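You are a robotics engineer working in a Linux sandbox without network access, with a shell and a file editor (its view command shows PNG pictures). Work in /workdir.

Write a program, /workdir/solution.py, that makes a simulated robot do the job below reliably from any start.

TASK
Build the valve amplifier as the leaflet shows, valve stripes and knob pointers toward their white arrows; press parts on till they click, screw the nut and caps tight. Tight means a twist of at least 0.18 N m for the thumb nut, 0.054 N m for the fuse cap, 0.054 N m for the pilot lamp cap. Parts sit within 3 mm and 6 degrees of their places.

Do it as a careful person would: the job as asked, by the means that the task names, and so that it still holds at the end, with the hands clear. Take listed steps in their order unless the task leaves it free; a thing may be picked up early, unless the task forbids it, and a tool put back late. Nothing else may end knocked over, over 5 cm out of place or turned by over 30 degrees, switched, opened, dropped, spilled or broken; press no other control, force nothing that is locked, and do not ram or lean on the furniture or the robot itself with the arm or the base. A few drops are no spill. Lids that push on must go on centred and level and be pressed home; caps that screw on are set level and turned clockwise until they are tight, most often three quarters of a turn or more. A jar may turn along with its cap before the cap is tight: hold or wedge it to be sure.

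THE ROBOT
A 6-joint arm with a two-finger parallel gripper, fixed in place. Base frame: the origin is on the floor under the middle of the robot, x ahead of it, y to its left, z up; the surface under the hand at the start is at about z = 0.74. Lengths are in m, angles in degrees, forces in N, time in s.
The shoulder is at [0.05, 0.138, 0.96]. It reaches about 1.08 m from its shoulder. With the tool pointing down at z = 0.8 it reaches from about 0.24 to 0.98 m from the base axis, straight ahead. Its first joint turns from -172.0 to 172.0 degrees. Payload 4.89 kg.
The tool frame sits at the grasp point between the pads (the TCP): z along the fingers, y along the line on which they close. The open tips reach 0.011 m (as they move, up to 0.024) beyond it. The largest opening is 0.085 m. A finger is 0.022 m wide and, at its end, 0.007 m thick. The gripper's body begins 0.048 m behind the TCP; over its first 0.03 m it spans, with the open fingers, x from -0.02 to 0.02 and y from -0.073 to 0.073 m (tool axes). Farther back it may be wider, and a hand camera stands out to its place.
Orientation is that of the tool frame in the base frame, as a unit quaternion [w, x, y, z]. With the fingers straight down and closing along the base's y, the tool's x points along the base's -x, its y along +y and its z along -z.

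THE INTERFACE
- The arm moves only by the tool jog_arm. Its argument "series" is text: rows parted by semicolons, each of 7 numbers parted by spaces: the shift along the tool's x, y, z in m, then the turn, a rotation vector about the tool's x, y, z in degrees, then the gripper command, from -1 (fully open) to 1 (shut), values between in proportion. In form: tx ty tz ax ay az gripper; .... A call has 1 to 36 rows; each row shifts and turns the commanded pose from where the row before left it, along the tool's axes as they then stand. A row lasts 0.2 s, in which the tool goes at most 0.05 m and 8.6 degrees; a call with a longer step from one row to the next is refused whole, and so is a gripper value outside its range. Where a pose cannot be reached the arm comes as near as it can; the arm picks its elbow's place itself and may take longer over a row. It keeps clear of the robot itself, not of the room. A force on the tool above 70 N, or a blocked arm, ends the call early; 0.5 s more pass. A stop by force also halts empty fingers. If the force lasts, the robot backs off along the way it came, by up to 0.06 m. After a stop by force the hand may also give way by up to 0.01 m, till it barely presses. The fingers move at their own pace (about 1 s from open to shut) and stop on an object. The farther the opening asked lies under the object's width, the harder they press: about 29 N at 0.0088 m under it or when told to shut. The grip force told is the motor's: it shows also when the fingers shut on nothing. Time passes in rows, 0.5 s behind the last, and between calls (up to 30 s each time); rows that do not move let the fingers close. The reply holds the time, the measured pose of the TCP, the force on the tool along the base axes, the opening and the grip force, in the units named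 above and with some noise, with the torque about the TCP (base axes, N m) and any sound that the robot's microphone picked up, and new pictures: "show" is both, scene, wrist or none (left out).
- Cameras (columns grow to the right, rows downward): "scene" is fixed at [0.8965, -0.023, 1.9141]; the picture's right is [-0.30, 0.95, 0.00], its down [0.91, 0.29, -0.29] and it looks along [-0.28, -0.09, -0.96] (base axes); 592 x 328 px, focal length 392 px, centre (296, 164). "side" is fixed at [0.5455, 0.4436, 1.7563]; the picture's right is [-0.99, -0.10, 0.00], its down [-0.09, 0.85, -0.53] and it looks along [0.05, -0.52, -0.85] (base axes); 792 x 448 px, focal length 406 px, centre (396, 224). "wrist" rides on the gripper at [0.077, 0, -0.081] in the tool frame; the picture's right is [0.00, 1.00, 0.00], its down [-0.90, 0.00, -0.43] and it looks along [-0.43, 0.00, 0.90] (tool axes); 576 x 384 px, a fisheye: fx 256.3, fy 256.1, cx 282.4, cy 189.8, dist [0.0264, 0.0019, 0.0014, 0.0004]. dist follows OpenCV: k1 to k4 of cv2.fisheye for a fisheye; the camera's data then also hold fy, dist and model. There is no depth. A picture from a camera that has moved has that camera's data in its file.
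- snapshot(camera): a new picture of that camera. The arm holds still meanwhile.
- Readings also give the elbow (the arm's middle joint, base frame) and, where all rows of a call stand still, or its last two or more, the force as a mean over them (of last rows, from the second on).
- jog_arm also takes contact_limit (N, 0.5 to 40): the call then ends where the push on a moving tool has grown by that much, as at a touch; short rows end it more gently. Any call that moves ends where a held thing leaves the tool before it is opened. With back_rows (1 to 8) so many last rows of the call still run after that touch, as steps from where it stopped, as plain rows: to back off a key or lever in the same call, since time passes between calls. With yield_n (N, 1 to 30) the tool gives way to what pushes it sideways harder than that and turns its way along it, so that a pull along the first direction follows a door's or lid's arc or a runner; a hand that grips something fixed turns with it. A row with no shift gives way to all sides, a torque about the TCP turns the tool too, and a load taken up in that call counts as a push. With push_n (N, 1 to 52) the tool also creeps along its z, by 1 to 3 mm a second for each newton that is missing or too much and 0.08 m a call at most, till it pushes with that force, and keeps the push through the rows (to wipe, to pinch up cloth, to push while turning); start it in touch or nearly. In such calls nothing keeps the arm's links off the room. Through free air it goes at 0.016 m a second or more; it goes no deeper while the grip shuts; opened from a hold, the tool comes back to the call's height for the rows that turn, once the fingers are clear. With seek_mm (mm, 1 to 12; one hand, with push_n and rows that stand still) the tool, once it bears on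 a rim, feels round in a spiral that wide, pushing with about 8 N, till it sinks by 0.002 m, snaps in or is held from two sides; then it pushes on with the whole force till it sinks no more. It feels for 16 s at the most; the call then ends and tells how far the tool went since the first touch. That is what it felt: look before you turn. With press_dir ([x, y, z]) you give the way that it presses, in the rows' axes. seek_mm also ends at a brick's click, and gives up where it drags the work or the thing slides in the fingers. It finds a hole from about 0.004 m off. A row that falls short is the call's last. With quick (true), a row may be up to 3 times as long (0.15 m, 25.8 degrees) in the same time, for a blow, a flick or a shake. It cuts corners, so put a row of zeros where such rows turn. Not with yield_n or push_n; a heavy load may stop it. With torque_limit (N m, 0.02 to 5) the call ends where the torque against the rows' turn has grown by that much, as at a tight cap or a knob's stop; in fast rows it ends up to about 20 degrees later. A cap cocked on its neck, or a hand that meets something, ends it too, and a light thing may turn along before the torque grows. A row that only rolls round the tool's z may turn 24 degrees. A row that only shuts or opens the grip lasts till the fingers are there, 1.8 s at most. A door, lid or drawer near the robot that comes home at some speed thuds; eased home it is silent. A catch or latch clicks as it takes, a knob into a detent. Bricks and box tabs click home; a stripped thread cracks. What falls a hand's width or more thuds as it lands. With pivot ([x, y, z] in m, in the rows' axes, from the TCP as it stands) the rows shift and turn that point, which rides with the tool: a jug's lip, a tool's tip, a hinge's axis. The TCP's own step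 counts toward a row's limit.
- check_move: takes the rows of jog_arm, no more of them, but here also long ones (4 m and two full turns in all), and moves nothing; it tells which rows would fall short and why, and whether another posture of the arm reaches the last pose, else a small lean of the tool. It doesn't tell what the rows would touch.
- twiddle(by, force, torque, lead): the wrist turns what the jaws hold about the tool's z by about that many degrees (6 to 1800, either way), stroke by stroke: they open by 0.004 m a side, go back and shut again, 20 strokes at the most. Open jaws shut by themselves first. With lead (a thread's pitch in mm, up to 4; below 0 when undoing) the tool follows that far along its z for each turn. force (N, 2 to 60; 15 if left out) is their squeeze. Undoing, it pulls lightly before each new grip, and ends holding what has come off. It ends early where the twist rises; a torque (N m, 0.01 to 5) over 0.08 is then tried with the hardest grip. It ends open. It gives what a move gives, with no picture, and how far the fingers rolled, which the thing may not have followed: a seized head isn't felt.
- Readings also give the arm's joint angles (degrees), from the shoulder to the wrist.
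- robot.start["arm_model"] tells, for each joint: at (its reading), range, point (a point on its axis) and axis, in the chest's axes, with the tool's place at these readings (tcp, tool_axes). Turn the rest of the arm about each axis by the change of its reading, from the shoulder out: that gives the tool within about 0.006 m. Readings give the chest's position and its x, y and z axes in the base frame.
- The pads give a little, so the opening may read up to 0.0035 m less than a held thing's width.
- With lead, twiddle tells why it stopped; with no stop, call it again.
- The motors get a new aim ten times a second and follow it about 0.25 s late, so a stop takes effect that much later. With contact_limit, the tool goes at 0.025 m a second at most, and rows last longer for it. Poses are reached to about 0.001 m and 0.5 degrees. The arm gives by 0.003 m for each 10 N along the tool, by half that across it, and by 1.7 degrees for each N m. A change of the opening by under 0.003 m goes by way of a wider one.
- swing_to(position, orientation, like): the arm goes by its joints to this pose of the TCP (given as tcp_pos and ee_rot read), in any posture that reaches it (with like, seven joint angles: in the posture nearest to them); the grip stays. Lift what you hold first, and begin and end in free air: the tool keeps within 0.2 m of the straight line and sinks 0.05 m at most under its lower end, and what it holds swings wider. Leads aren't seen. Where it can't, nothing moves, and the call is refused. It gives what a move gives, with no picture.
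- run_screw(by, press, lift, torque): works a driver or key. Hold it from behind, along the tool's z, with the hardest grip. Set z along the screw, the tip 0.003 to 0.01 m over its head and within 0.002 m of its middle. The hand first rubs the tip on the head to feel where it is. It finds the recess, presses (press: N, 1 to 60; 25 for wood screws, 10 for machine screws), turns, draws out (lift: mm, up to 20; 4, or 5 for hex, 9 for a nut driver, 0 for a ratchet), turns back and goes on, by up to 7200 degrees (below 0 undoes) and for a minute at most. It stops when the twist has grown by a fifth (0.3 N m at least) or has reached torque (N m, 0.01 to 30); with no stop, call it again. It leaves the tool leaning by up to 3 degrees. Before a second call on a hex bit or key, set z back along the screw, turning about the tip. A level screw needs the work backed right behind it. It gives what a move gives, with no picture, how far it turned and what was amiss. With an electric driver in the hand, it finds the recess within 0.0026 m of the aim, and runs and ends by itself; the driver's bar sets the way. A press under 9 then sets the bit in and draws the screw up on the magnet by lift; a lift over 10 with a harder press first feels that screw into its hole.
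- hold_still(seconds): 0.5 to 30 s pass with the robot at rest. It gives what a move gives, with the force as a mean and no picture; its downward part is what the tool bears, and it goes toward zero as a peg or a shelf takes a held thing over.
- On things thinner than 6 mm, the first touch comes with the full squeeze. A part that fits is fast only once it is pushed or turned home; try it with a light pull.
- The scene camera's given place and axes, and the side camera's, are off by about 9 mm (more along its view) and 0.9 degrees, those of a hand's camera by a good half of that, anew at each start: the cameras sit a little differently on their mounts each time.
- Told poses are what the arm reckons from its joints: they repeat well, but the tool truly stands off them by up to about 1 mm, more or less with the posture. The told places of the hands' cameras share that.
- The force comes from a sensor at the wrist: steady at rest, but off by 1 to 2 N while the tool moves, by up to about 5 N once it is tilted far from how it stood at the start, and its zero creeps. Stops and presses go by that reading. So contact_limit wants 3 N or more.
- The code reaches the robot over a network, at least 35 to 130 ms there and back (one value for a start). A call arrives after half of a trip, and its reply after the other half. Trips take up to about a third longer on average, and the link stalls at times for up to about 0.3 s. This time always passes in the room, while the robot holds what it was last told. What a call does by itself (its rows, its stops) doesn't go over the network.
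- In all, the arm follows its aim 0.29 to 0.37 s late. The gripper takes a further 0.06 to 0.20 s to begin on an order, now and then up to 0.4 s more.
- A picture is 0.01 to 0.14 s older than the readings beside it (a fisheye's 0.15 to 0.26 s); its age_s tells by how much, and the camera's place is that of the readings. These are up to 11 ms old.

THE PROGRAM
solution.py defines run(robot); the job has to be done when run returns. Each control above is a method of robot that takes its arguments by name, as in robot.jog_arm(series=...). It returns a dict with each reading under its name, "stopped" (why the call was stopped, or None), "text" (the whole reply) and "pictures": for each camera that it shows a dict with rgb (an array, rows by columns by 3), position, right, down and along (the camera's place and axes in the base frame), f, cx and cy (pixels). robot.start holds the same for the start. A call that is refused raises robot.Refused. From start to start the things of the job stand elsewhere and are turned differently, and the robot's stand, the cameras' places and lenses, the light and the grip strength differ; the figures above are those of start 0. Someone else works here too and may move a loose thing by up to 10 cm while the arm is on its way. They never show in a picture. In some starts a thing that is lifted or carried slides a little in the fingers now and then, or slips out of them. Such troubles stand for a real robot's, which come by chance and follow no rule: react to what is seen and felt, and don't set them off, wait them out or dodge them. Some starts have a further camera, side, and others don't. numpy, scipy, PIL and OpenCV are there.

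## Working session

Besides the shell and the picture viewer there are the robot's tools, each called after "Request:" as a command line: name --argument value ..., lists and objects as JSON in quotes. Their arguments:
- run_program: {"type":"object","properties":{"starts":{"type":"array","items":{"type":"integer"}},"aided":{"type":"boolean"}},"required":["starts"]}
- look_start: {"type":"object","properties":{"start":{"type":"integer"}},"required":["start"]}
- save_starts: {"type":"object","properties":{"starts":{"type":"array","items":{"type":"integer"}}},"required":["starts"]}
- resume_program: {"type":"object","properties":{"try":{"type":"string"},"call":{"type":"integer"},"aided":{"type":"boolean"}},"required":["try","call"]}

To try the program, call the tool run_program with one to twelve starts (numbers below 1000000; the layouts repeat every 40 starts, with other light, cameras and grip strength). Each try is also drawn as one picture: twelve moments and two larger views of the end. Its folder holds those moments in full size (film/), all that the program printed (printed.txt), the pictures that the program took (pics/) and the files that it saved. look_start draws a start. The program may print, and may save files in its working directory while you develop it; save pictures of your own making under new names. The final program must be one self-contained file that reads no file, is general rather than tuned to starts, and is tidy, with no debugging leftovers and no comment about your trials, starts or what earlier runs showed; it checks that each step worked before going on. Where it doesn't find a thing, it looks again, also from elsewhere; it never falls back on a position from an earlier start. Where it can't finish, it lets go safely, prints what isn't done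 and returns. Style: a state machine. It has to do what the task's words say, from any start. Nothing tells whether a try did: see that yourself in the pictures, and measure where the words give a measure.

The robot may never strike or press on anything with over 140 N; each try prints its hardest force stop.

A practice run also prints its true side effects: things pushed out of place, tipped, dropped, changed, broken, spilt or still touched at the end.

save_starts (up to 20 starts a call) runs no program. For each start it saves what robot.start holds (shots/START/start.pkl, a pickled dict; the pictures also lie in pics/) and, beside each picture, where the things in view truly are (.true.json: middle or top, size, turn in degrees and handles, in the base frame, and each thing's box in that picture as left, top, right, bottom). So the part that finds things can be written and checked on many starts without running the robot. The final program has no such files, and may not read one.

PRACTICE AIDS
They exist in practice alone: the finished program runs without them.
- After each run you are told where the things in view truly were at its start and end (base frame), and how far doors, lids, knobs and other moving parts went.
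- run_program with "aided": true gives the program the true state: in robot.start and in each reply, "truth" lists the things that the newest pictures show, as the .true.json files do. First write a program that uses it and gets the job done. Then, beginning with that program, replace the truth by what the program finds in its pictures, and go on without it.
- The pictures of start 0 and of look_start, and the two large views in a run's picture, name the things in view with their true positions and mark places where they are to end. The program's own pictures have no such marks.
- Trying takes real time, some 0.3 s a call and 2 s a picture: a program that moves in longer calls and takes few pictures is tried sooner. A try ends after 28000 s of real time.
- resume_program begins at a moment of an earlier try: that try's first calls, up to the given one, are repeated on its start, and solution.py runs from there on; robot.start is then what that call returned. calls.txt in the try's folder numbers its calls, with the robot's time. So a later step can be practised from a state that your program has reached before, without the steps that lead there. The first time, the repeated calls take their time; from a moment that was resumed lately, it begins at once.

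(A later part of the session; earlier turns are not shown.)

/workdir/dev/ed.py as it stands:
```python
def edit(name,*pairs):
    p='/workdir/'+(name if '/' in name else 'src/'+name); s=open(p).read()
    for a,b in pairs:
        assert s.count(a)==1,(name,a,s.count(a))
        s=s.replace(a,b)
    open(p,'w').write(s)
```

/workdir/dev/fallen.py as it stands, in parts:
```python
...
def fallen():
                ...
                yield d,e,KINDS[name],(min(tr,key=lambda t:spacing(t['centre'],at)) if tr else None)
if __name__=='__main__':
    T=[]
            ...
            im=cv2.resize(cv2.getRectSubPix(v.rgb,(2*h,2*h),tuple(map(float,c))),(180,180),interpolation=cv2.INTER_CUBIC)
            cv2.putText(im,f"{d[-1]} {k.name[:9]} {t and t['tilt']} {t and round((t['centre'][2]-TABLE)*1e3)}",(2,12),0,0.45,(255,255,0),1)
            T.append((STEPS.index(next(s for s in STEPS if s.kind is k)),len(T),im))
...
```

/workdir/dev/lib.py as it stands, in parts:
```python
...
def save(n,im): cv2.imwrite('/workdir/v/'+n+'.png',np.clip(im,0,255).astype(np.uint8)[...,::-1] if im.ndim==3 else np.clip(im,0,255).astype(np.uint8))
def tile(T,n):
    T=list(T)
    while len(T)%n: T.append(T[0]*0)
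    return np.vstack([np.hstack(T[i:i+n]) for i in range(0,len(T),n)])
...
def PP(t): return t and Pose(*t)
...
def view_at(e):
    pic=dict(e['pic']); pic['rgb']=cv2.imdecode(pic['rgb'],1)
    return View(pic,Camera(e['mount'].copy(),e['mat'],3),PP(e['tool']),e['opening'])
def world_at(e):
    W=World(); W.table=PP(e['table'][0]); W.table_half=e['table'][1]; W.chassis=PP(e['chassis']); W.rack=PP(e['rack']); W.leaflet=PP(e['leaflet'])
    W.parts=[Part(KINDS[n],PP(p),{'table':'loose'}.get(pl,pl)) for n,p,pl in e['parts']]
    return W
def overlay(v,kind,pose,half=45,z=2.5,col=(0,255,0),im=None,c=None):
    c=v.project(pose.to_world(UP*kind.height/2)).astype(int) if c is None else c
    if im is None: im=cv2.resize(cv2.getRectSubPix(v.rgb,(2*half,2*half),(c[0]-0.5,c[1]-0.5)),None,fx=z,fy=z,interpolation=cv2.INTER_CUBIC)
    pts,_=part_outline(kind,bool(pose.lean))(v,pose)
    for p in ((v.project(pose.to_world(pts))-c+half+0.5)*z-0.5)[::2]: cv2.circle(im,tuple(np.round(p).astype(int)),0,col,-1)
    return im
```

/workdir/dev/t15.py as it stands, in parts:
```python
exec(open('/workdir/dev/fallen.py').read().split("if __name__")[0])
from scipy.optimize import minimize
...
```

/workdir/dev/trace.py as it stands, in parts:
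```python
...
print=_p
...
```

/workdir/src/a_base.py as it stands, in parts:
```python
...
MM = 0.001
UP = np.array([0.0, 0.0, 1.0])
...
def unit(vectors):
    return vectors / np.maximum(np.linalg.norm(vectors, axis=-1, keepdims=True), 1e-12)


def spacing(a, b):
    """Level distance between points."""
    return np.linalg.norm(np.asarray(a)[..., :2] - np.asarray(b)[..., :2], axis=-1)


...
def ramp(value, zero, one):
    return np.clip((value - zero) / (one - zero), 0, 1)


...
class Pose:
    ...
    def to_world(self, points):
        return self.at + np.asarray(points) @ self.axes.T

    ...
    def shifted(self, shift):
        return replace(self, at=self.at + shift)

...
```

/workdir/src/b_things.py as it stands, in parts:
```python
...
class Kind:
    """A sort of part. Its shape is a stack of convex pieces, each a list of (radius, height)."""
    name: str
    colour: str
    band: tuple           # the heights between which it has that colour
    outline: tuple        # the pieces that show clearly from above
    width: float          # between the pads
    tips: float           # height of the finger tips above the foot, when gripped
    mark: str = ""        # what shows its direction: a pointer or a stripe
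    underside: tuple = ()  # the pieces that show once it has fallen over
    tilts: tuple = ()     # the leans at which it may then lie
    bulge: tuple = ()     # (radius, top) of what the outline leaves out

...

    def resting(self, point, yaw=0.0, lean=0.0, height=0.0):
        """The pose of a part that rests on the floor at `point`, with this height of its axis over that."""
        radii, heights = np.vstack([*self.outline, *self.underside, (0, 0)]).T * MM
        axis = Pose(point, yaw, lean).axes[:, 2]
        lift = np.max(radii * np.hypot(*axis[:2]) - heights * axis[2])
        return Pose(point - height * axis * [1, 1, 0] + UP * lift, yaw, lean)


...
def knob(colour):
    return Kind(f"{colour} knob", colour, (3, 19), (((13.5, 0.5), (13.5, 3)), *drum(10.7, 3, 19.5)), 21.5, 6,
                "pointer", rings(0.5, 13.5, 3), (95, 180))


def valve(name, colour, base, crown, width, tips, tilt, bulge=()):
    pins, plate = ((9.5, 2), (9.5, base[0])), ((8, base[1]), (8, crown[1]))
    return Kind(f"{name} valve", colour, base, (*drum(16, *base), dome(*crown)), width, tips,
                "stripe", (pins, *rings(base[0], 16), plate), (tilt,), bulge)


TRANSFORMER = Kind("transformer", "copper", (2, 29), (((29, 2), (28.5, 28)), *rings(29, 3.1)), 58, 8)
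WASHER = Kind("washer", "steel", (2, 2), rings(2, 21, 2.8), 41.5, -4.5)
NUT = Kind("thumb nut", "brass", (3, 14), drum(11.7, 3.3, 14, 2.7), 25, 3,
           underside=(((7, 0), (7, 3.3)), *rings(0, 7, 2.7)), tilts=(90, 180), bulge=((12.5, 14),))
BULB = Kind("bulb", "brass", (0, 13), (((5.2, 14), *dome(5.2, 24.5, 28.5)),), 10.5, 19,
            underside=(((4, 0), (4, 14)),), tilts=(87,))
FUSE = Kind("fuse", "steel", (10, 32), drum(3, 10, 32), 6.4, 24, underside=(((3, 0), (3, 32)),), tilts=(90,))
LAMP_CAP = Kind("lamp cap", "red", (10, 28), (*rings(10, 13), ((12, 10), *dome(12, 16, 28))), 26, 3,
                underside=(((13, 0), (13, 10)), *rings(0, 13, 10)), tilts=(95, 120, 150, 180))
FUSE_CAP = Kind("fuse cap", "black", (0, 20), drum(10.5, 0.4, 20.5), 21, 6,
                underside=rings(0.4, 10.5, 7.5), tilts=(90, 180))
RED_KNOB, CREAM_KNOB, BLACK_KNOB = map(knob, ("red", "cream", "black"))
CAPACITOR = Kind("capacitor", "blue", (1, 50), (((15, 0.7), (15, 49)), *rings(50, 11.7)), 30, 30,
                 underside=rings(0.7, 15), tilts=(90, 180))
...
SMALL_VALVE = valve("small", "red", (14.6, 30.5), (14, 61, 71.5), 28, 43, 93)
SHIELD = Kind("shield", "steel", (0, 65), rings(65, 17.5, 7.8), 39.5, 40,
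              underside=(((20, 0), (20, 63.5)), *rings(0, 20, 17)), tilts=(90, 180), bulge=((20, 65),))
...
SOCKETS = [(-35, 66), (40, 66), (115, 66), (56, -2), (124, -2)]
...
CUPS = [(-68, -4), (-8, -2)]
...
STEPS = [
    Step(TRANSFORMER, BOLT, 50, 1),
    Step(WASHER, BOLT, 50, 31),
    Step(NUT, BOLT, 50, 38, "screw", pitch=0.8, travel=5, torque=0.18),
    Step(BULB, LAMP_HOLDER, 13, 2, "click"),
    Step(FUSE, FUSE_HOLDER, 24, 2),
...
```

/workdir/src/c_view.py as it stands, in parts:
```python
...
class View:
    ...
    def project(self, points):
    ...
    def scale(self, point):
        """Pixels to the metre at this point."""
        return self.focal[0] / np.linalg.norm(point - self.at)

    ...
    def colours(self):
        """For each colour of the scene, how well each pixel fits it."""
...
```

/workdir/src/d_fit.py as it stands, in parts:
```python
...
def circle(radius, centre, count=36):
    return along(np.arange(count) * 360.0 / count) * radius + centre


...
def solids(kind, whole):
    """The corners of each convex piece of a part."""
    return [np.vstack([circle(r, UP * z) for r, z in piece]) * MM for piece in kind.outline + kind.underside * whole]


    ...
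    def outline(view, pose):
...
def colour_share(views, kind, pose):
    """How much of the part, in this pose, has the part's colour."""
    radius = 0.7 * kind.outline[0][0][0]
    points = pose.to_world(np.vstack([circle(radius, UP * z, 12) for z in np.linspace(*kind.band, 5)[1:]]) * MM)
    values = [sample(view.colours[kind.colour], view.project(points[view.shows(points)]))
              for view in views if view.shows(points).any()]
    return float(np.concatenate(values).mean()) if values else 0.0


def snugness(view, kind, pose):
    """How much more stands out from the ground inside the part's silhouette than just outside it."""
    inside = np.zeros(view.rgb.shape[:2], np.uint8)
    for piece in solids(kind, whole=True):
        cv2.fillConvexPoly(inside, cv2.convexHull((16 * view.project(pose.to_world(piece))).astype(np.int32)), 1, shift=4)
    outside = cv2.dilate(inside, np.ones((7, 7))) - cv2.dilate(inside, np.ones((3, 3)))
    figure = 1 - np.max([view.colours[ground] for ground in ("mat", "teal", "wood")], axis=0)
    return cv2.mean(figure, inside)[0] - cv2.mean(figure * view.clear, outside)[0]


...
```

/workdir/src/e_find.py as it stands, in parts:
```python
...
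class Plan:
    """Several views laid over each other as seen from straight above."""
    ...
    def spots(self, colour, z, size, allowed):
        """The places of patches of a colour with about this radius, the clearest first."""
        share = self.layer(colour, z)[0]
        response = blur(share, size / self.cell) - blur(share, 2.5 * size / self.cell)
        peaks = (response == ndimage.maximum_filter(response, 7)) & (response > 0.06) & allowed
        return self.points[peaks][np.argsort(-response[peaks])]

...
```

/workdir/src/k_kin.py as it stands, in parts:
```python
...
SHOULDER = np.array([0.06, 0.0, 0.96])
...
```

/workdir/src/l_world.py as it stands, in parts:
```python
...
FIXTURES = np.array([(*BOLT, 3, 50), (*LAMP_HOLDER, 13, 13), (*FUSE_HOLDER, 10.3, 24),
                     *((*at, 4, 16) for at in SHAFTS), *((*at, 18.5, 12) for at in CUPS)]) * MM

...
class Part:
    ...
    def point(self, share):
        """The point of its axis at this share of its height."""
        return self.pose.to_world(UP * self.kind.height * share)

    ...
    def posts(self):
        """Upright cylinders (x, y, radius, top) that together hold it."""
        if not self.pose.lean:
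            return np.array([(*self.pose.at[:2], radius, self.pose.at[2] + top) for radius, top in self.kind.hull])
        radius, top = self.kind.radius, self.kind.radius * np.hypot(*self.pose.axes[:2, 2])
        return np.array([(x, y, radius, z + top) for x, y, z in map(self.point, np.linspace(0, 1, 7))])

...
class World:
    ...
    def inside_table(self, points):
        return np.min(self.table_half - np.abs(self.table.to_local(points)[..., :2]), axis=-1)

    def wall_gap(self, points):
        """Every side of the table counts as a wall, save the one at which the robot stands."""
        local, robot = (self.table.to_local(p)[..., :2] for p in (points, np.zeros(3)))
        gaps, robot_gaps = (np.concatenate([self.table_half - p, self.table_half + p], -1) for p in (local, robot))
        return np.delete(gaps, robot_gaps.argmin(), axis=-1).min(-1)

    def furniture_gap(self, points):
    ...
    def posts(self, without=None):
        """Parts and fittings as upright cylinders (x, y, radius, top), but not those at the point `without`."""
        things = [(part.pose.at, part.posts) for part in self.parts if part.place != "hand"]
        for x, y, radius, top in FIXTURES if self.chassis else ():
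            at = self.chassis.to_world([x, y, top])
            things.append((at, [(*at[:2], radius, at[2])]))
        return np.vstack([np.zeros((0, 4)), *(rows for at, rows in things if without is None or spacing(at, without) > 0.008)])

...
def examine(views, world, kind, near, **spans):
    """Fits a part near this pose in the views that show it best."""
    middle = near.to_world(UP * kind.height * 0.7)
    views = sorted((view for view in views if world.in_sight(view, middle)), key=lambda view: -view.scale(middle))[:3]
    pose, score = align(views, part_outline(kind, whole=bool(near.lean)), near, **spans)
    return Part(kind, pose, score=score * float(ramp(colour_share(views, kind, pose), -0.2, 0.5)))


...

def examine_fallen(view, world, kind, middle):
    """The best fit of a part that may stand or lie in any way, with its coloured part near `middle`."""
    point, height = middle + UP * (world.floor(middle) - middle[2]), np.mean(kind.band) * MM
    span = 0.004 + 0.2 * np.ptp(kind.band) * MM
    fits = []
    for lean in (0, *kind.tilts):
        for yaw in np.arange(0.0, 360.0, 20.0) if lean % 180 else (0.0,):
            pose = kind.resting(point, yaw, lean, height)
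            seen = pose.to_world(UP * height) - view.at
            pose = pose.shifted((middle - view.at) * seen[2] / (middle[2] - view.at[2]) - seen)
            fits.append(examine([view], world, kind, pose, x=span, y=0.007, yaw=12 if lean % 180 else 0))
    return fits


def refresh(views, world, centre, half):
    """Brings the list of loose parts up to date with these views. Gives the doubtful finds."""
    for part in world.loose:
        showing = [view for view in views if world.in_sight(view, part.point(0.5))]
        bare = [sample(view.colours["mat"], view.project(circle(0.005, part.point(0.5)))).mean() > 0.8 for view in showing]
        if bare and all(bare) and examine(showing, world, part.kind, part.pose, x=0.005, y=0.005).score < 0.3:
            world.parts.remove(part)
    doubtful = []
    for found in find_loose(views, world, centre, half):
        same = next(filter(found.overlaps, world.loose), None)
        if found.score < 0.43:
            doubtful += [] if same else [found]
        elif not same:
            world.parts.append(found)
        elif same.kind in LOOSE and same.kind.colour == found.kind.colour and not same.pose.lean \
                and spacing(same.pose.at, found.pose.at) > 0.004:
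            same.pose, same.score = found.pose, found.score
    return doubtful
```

View /workdir/v/a.png

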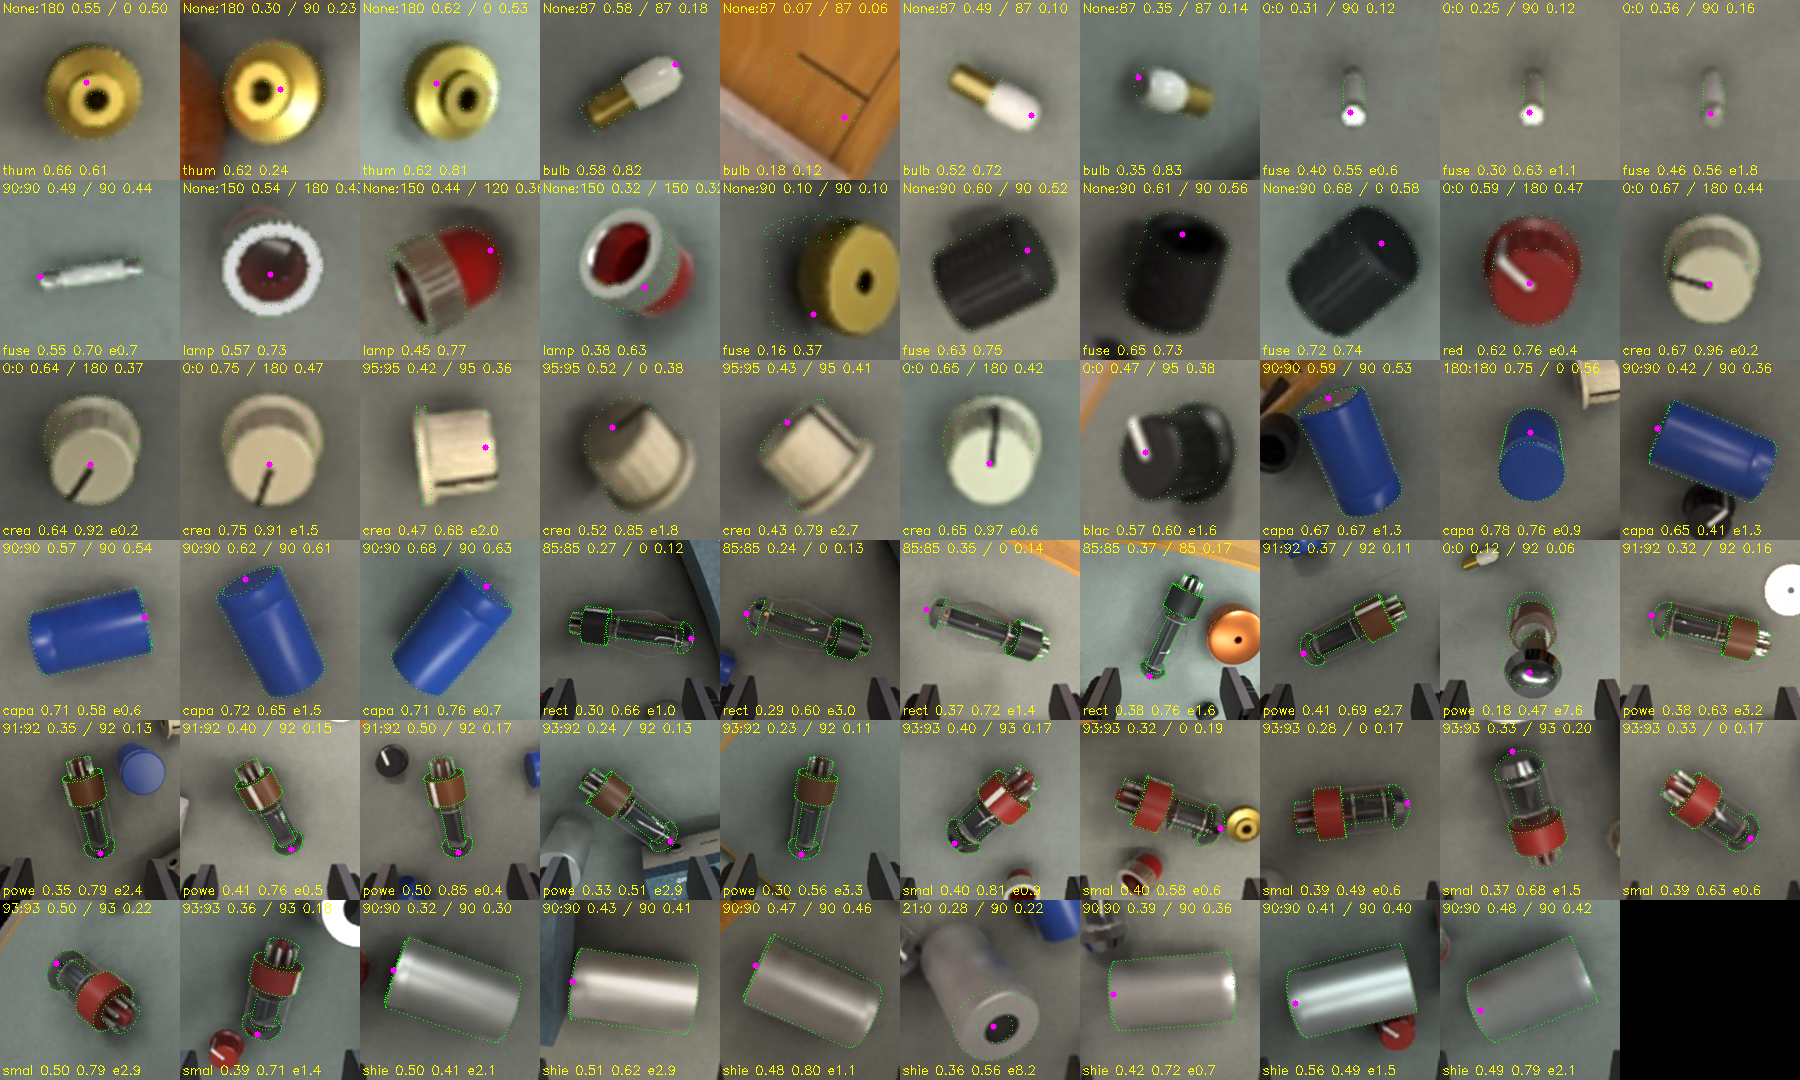

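```bash
cd /workdir && python3 - <<'E'
exec(open('/workdir/dev/ed.py').read())
edit('b_things.py',
('band: tuple           # the heights between which it has that colour','band: tuple           # a radius, and the heights between which it has that colour'),
('colour, (3, 19),','colour, (9.4, 0.5, 19.5),'),
('colour, base, (*drum','colour, (14.5, *base), (*drum'),
('"copper", (2, 29)','"copper", (20, 2, 29)'),
('"steel", (2, 2)','"steel", (15, 2, 2)'),
('"brass", (3, 14)','"brass", (8.2, 3.3, 14)'),
('"brass", (0, 13)','"brass", (3, 0, 13)'),
('"steel", (10, 32)','"steel", (2, 0, 32)'),
('"red", (10, 28)','"red", (9, 10, 28)'),
('"black", (0, 20)','"black", (7.4, 0.4, 20.5)'),
('"blue", (1, 50)','"blue", (10.5, 0.7, 50)'),
('"steel", (0, 65)','"steel", (12, 0, 65)'),
('tilts=(95, 120, 150, 180)','tilts=(95, 115, 135, 155, 180)'),
)
edit('d_fit.py',
('''    radius = 0.7 * kind.outline[0][0][0]
    points = pose.to_world(np.vstack([circle(radius, UP * z, 12) for z in np.linspace(*kind.band, 5)[1:]]) * MM)
''','''    radius, foot, top = kind.band
    heights = [top] if kind is SHIELD and not pose.lean else np.linspace(foot, top, 5)[1:]
    points = pose.to_world(np.vstack([circle(radius, UP * z, 12) for z in heights]) * MM)
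'''),
('''def snugness(view, kind, pose):
    """How much more stands out from the ground inside the part's silhouette than just outside it."""
    inside = np.zeros(view.rgb.shape[:2], np.uint8)
    for piece in solids(kind, whole=True):
        cv2.fillConvexPoly(inside, cv2.convexHull((16 * view.project(pose.to_world(piece))).astype(np.int32)), 1, shift=4)
    outside = cv2.dilate(inside, np.ones((7, 7))) - cv2.dilate(inside, np.ones((3, 3)))
    figure = 1 - np.max([view.colours[ground] for ground in ("mat", "teal", "wood")], axis=0)
    return cv2.mean(figure, inside)[0] - cv2.mean(figure * view.clear, outside)[0]
''','''def silhouette(view, pieces):
    """One where the picture shows any of these convex solids."""
    mask = np.zeros(view.rgb.shape[:2], np.uint8)
    for piece in pieces:
        cv2.fillConvexPoly(mask, cv2.convexHull((16 * view.project(piece)).astype(np.int32)), 1, shift=4)
    return mask


def snugness(view, figure, part):
    """How much more of `figure` lies inside the part's silhouette than just outside it."""
    inside = silhouette(view, map(part.pose.to_world, solids(part.kind, whole=True)))
    outside = cv2.dilate(inside, np.ones((7, 7))) - cv2.dilate(inside, np.ones((3, 3)))
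    return cv2.mean(figure, inside)[0] - cv2.mean(figure, outside)[0]
'''))
s=open('/workdir/src/l_world.py').read()
a=s.index('def examine_fallen'); b=s.index('def refresh')
s=s[:a]+'''def find_fallen(view, world, kind, centre, half):
    """Fits of a part that may stand or lie in any way on the table, the rack or the chassis."""
    known = silhouette(view, [np.vstack([circle(radius + MM, (x, y, z), 12) for z in (world.floor(np.array([x, y, 0])), top)])
                              for x, y, radius, top in world.posts()])
    unknown = view.clear * (1 - known)
    figure = unknown * (1 - np.max([view.colours[ground] for ground in ("mat", "teal", "wood")], axis=0))
    view.colours["sought"] = unknown * view.colours[kind.colour]
    plan = Plan([view], centre[:2], (half, half), cell=0.003)
    floors, (radius, foot, top) = world.floor(plan.points), np.array(kind.band) * MM
    span, fits = 0.004 + 0.2 * (top - foot), []
    for floor in np.unique(floors):
        level = floor + min(kind.radius, kind.height)
        free = (floors == floor) & world.in_work_area(plan.points) & (world.furniture_gap(plan.points + UP * level) > 0)
        for spot in plan.spots("sought", level, radius, free)[:3]:
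            ray = spot + UP * level - view.at
            for lean, yaw in [(lean, yaw) for lean in (0, *kind.tilts) for yaw in range(0, 360, 20 if lean % 180 else 360)]:
                pose = kind.resting(spot + UP * floor, yaw, lean)
                seen = pose.to_world(UP * (foot + top) / 2) - view.at
                fits.append(examine([view], world, kind, pose.shifted(ray * seen[2] / ray[2] - seen),
                                    x=span, y=0.007, yaw=12 if lean % 180 else 0))
    return [replace(fit, score=fit.score * float(ramp(snugness(view, figure, fit), -0.1, 0.7))) for fit in fits]


'''+s[b:]
open('/workdir/src/l_world.py','w').write(s)
edit('b_things.py',('''    def resting(self, point, yaw=0.0, lean=0.0, height=0.0):
        """The pose of a part that rests on the floor at `point`, with this height of its axis over that."""''','''    def resting(self, point, yaw, lean):
        """The pose of a part that rests on a floor, its middle over this point of it."""'''),
('point - height * axis * [1, 1, 0]','point - self.height / 2 * axis * [1, 1, 0]'))
edit('l_world.py',('''    def wall_gap(''','''    def in_work_area(self, points):
        """On the table, within reach, and not among the things that stand past the rack."""
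        past_rack = (points - self.rack.at) @ unit((self.rack.at - self.chassis.at) * [1, 1, 0])
        return (self.inside_table(points) > 0) & (past_rack < 0.14) & (spacing(points, SHOULDER) < 1.1)

    def wall_gap('''),
('''*((*at, 18.5, 12) for at in CUPS)]) * MM''','''*((*at, 18.5, 12) for at in CUPS),
                     *((*at, 17, 4) for at in SOCKETS)]) * MM'''))
E
cat > dev/t14.py <<'E'
exec(open('/workdir/dev/fallen.py').read().split("if __name__")[0])
T=[]; t0=time.time(); state=sys.argv[1]
for d,e,k,t in fallen():
    if e['state']!=state or k in (TRANSFORMER,) or (state=='fallen' and e['tool'][0][2]<0.96): continue
    v=view_at(e); W=world_at(e); c=np.array(t['centre']) if t else PP(e['part'][1]).at
    if c[2]<0.7: continue
    for p in W.parts:
        if p.place=='junk':
            tr=[u for u in e['truth'] if spacing(u['centre'],p.pose.at)<0.005]
            if tr and 60<tr[0]['tilt']<120: p.kind=replace(p.kind,bulge=((p.kind.height/MM/2,30),))
    fits=sorted(find_fallen(v,W,k,c,0.07 if t and state=='fallen2' else 0.22),key=lambda f:-f.score)
    if not fits: print(d,k.name,'none'); continue
    f=fits[0]; o=next((g for g in fits if spacing(g.point(.5),f.point(.5))>0.05),None)
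    h=int(max(k.height,2*k.radius)*v.scale(f.pose.at)*0.7)+8
    im=cv2.resize(overlay(v,k,f.pose,half=h,z=75/h),(150,150)); p=((v.project(f.point(1))-v.project(f.point(.5)))*75/h+75).astype(int); cv2.circle(im,tuple(p),3,(255,0,255),-1)
    cv2.putText(im,f"{t and t['tilt']}:{f.pose.lean:.0f} {f.score:.2f}/{o.score if o else 0:.2f}",(2,12),0,0.42,(255,255,0),1)
    cv2.putText(im,f"{k.name[:9]}"+(f" e{spacing(f.point(0.5),c)*1e3:.1f}" if t else ''),(2,144),0,0.42,(255,255,0),1)
    T.append((STEPS.index(next(s for s in STEPS if s.kind is k)),len(T),im))
save('a',tile([x[2] for x in sorted(T,key=lambda x:x[:2])],11)); print(len(T),time.time()-t0)
E
python3 dev/t14.py fallen
```

```text
021_start2 capacitor none
021_start2 power valve none
021_start3 bulb none
63 51.341893434524536
```

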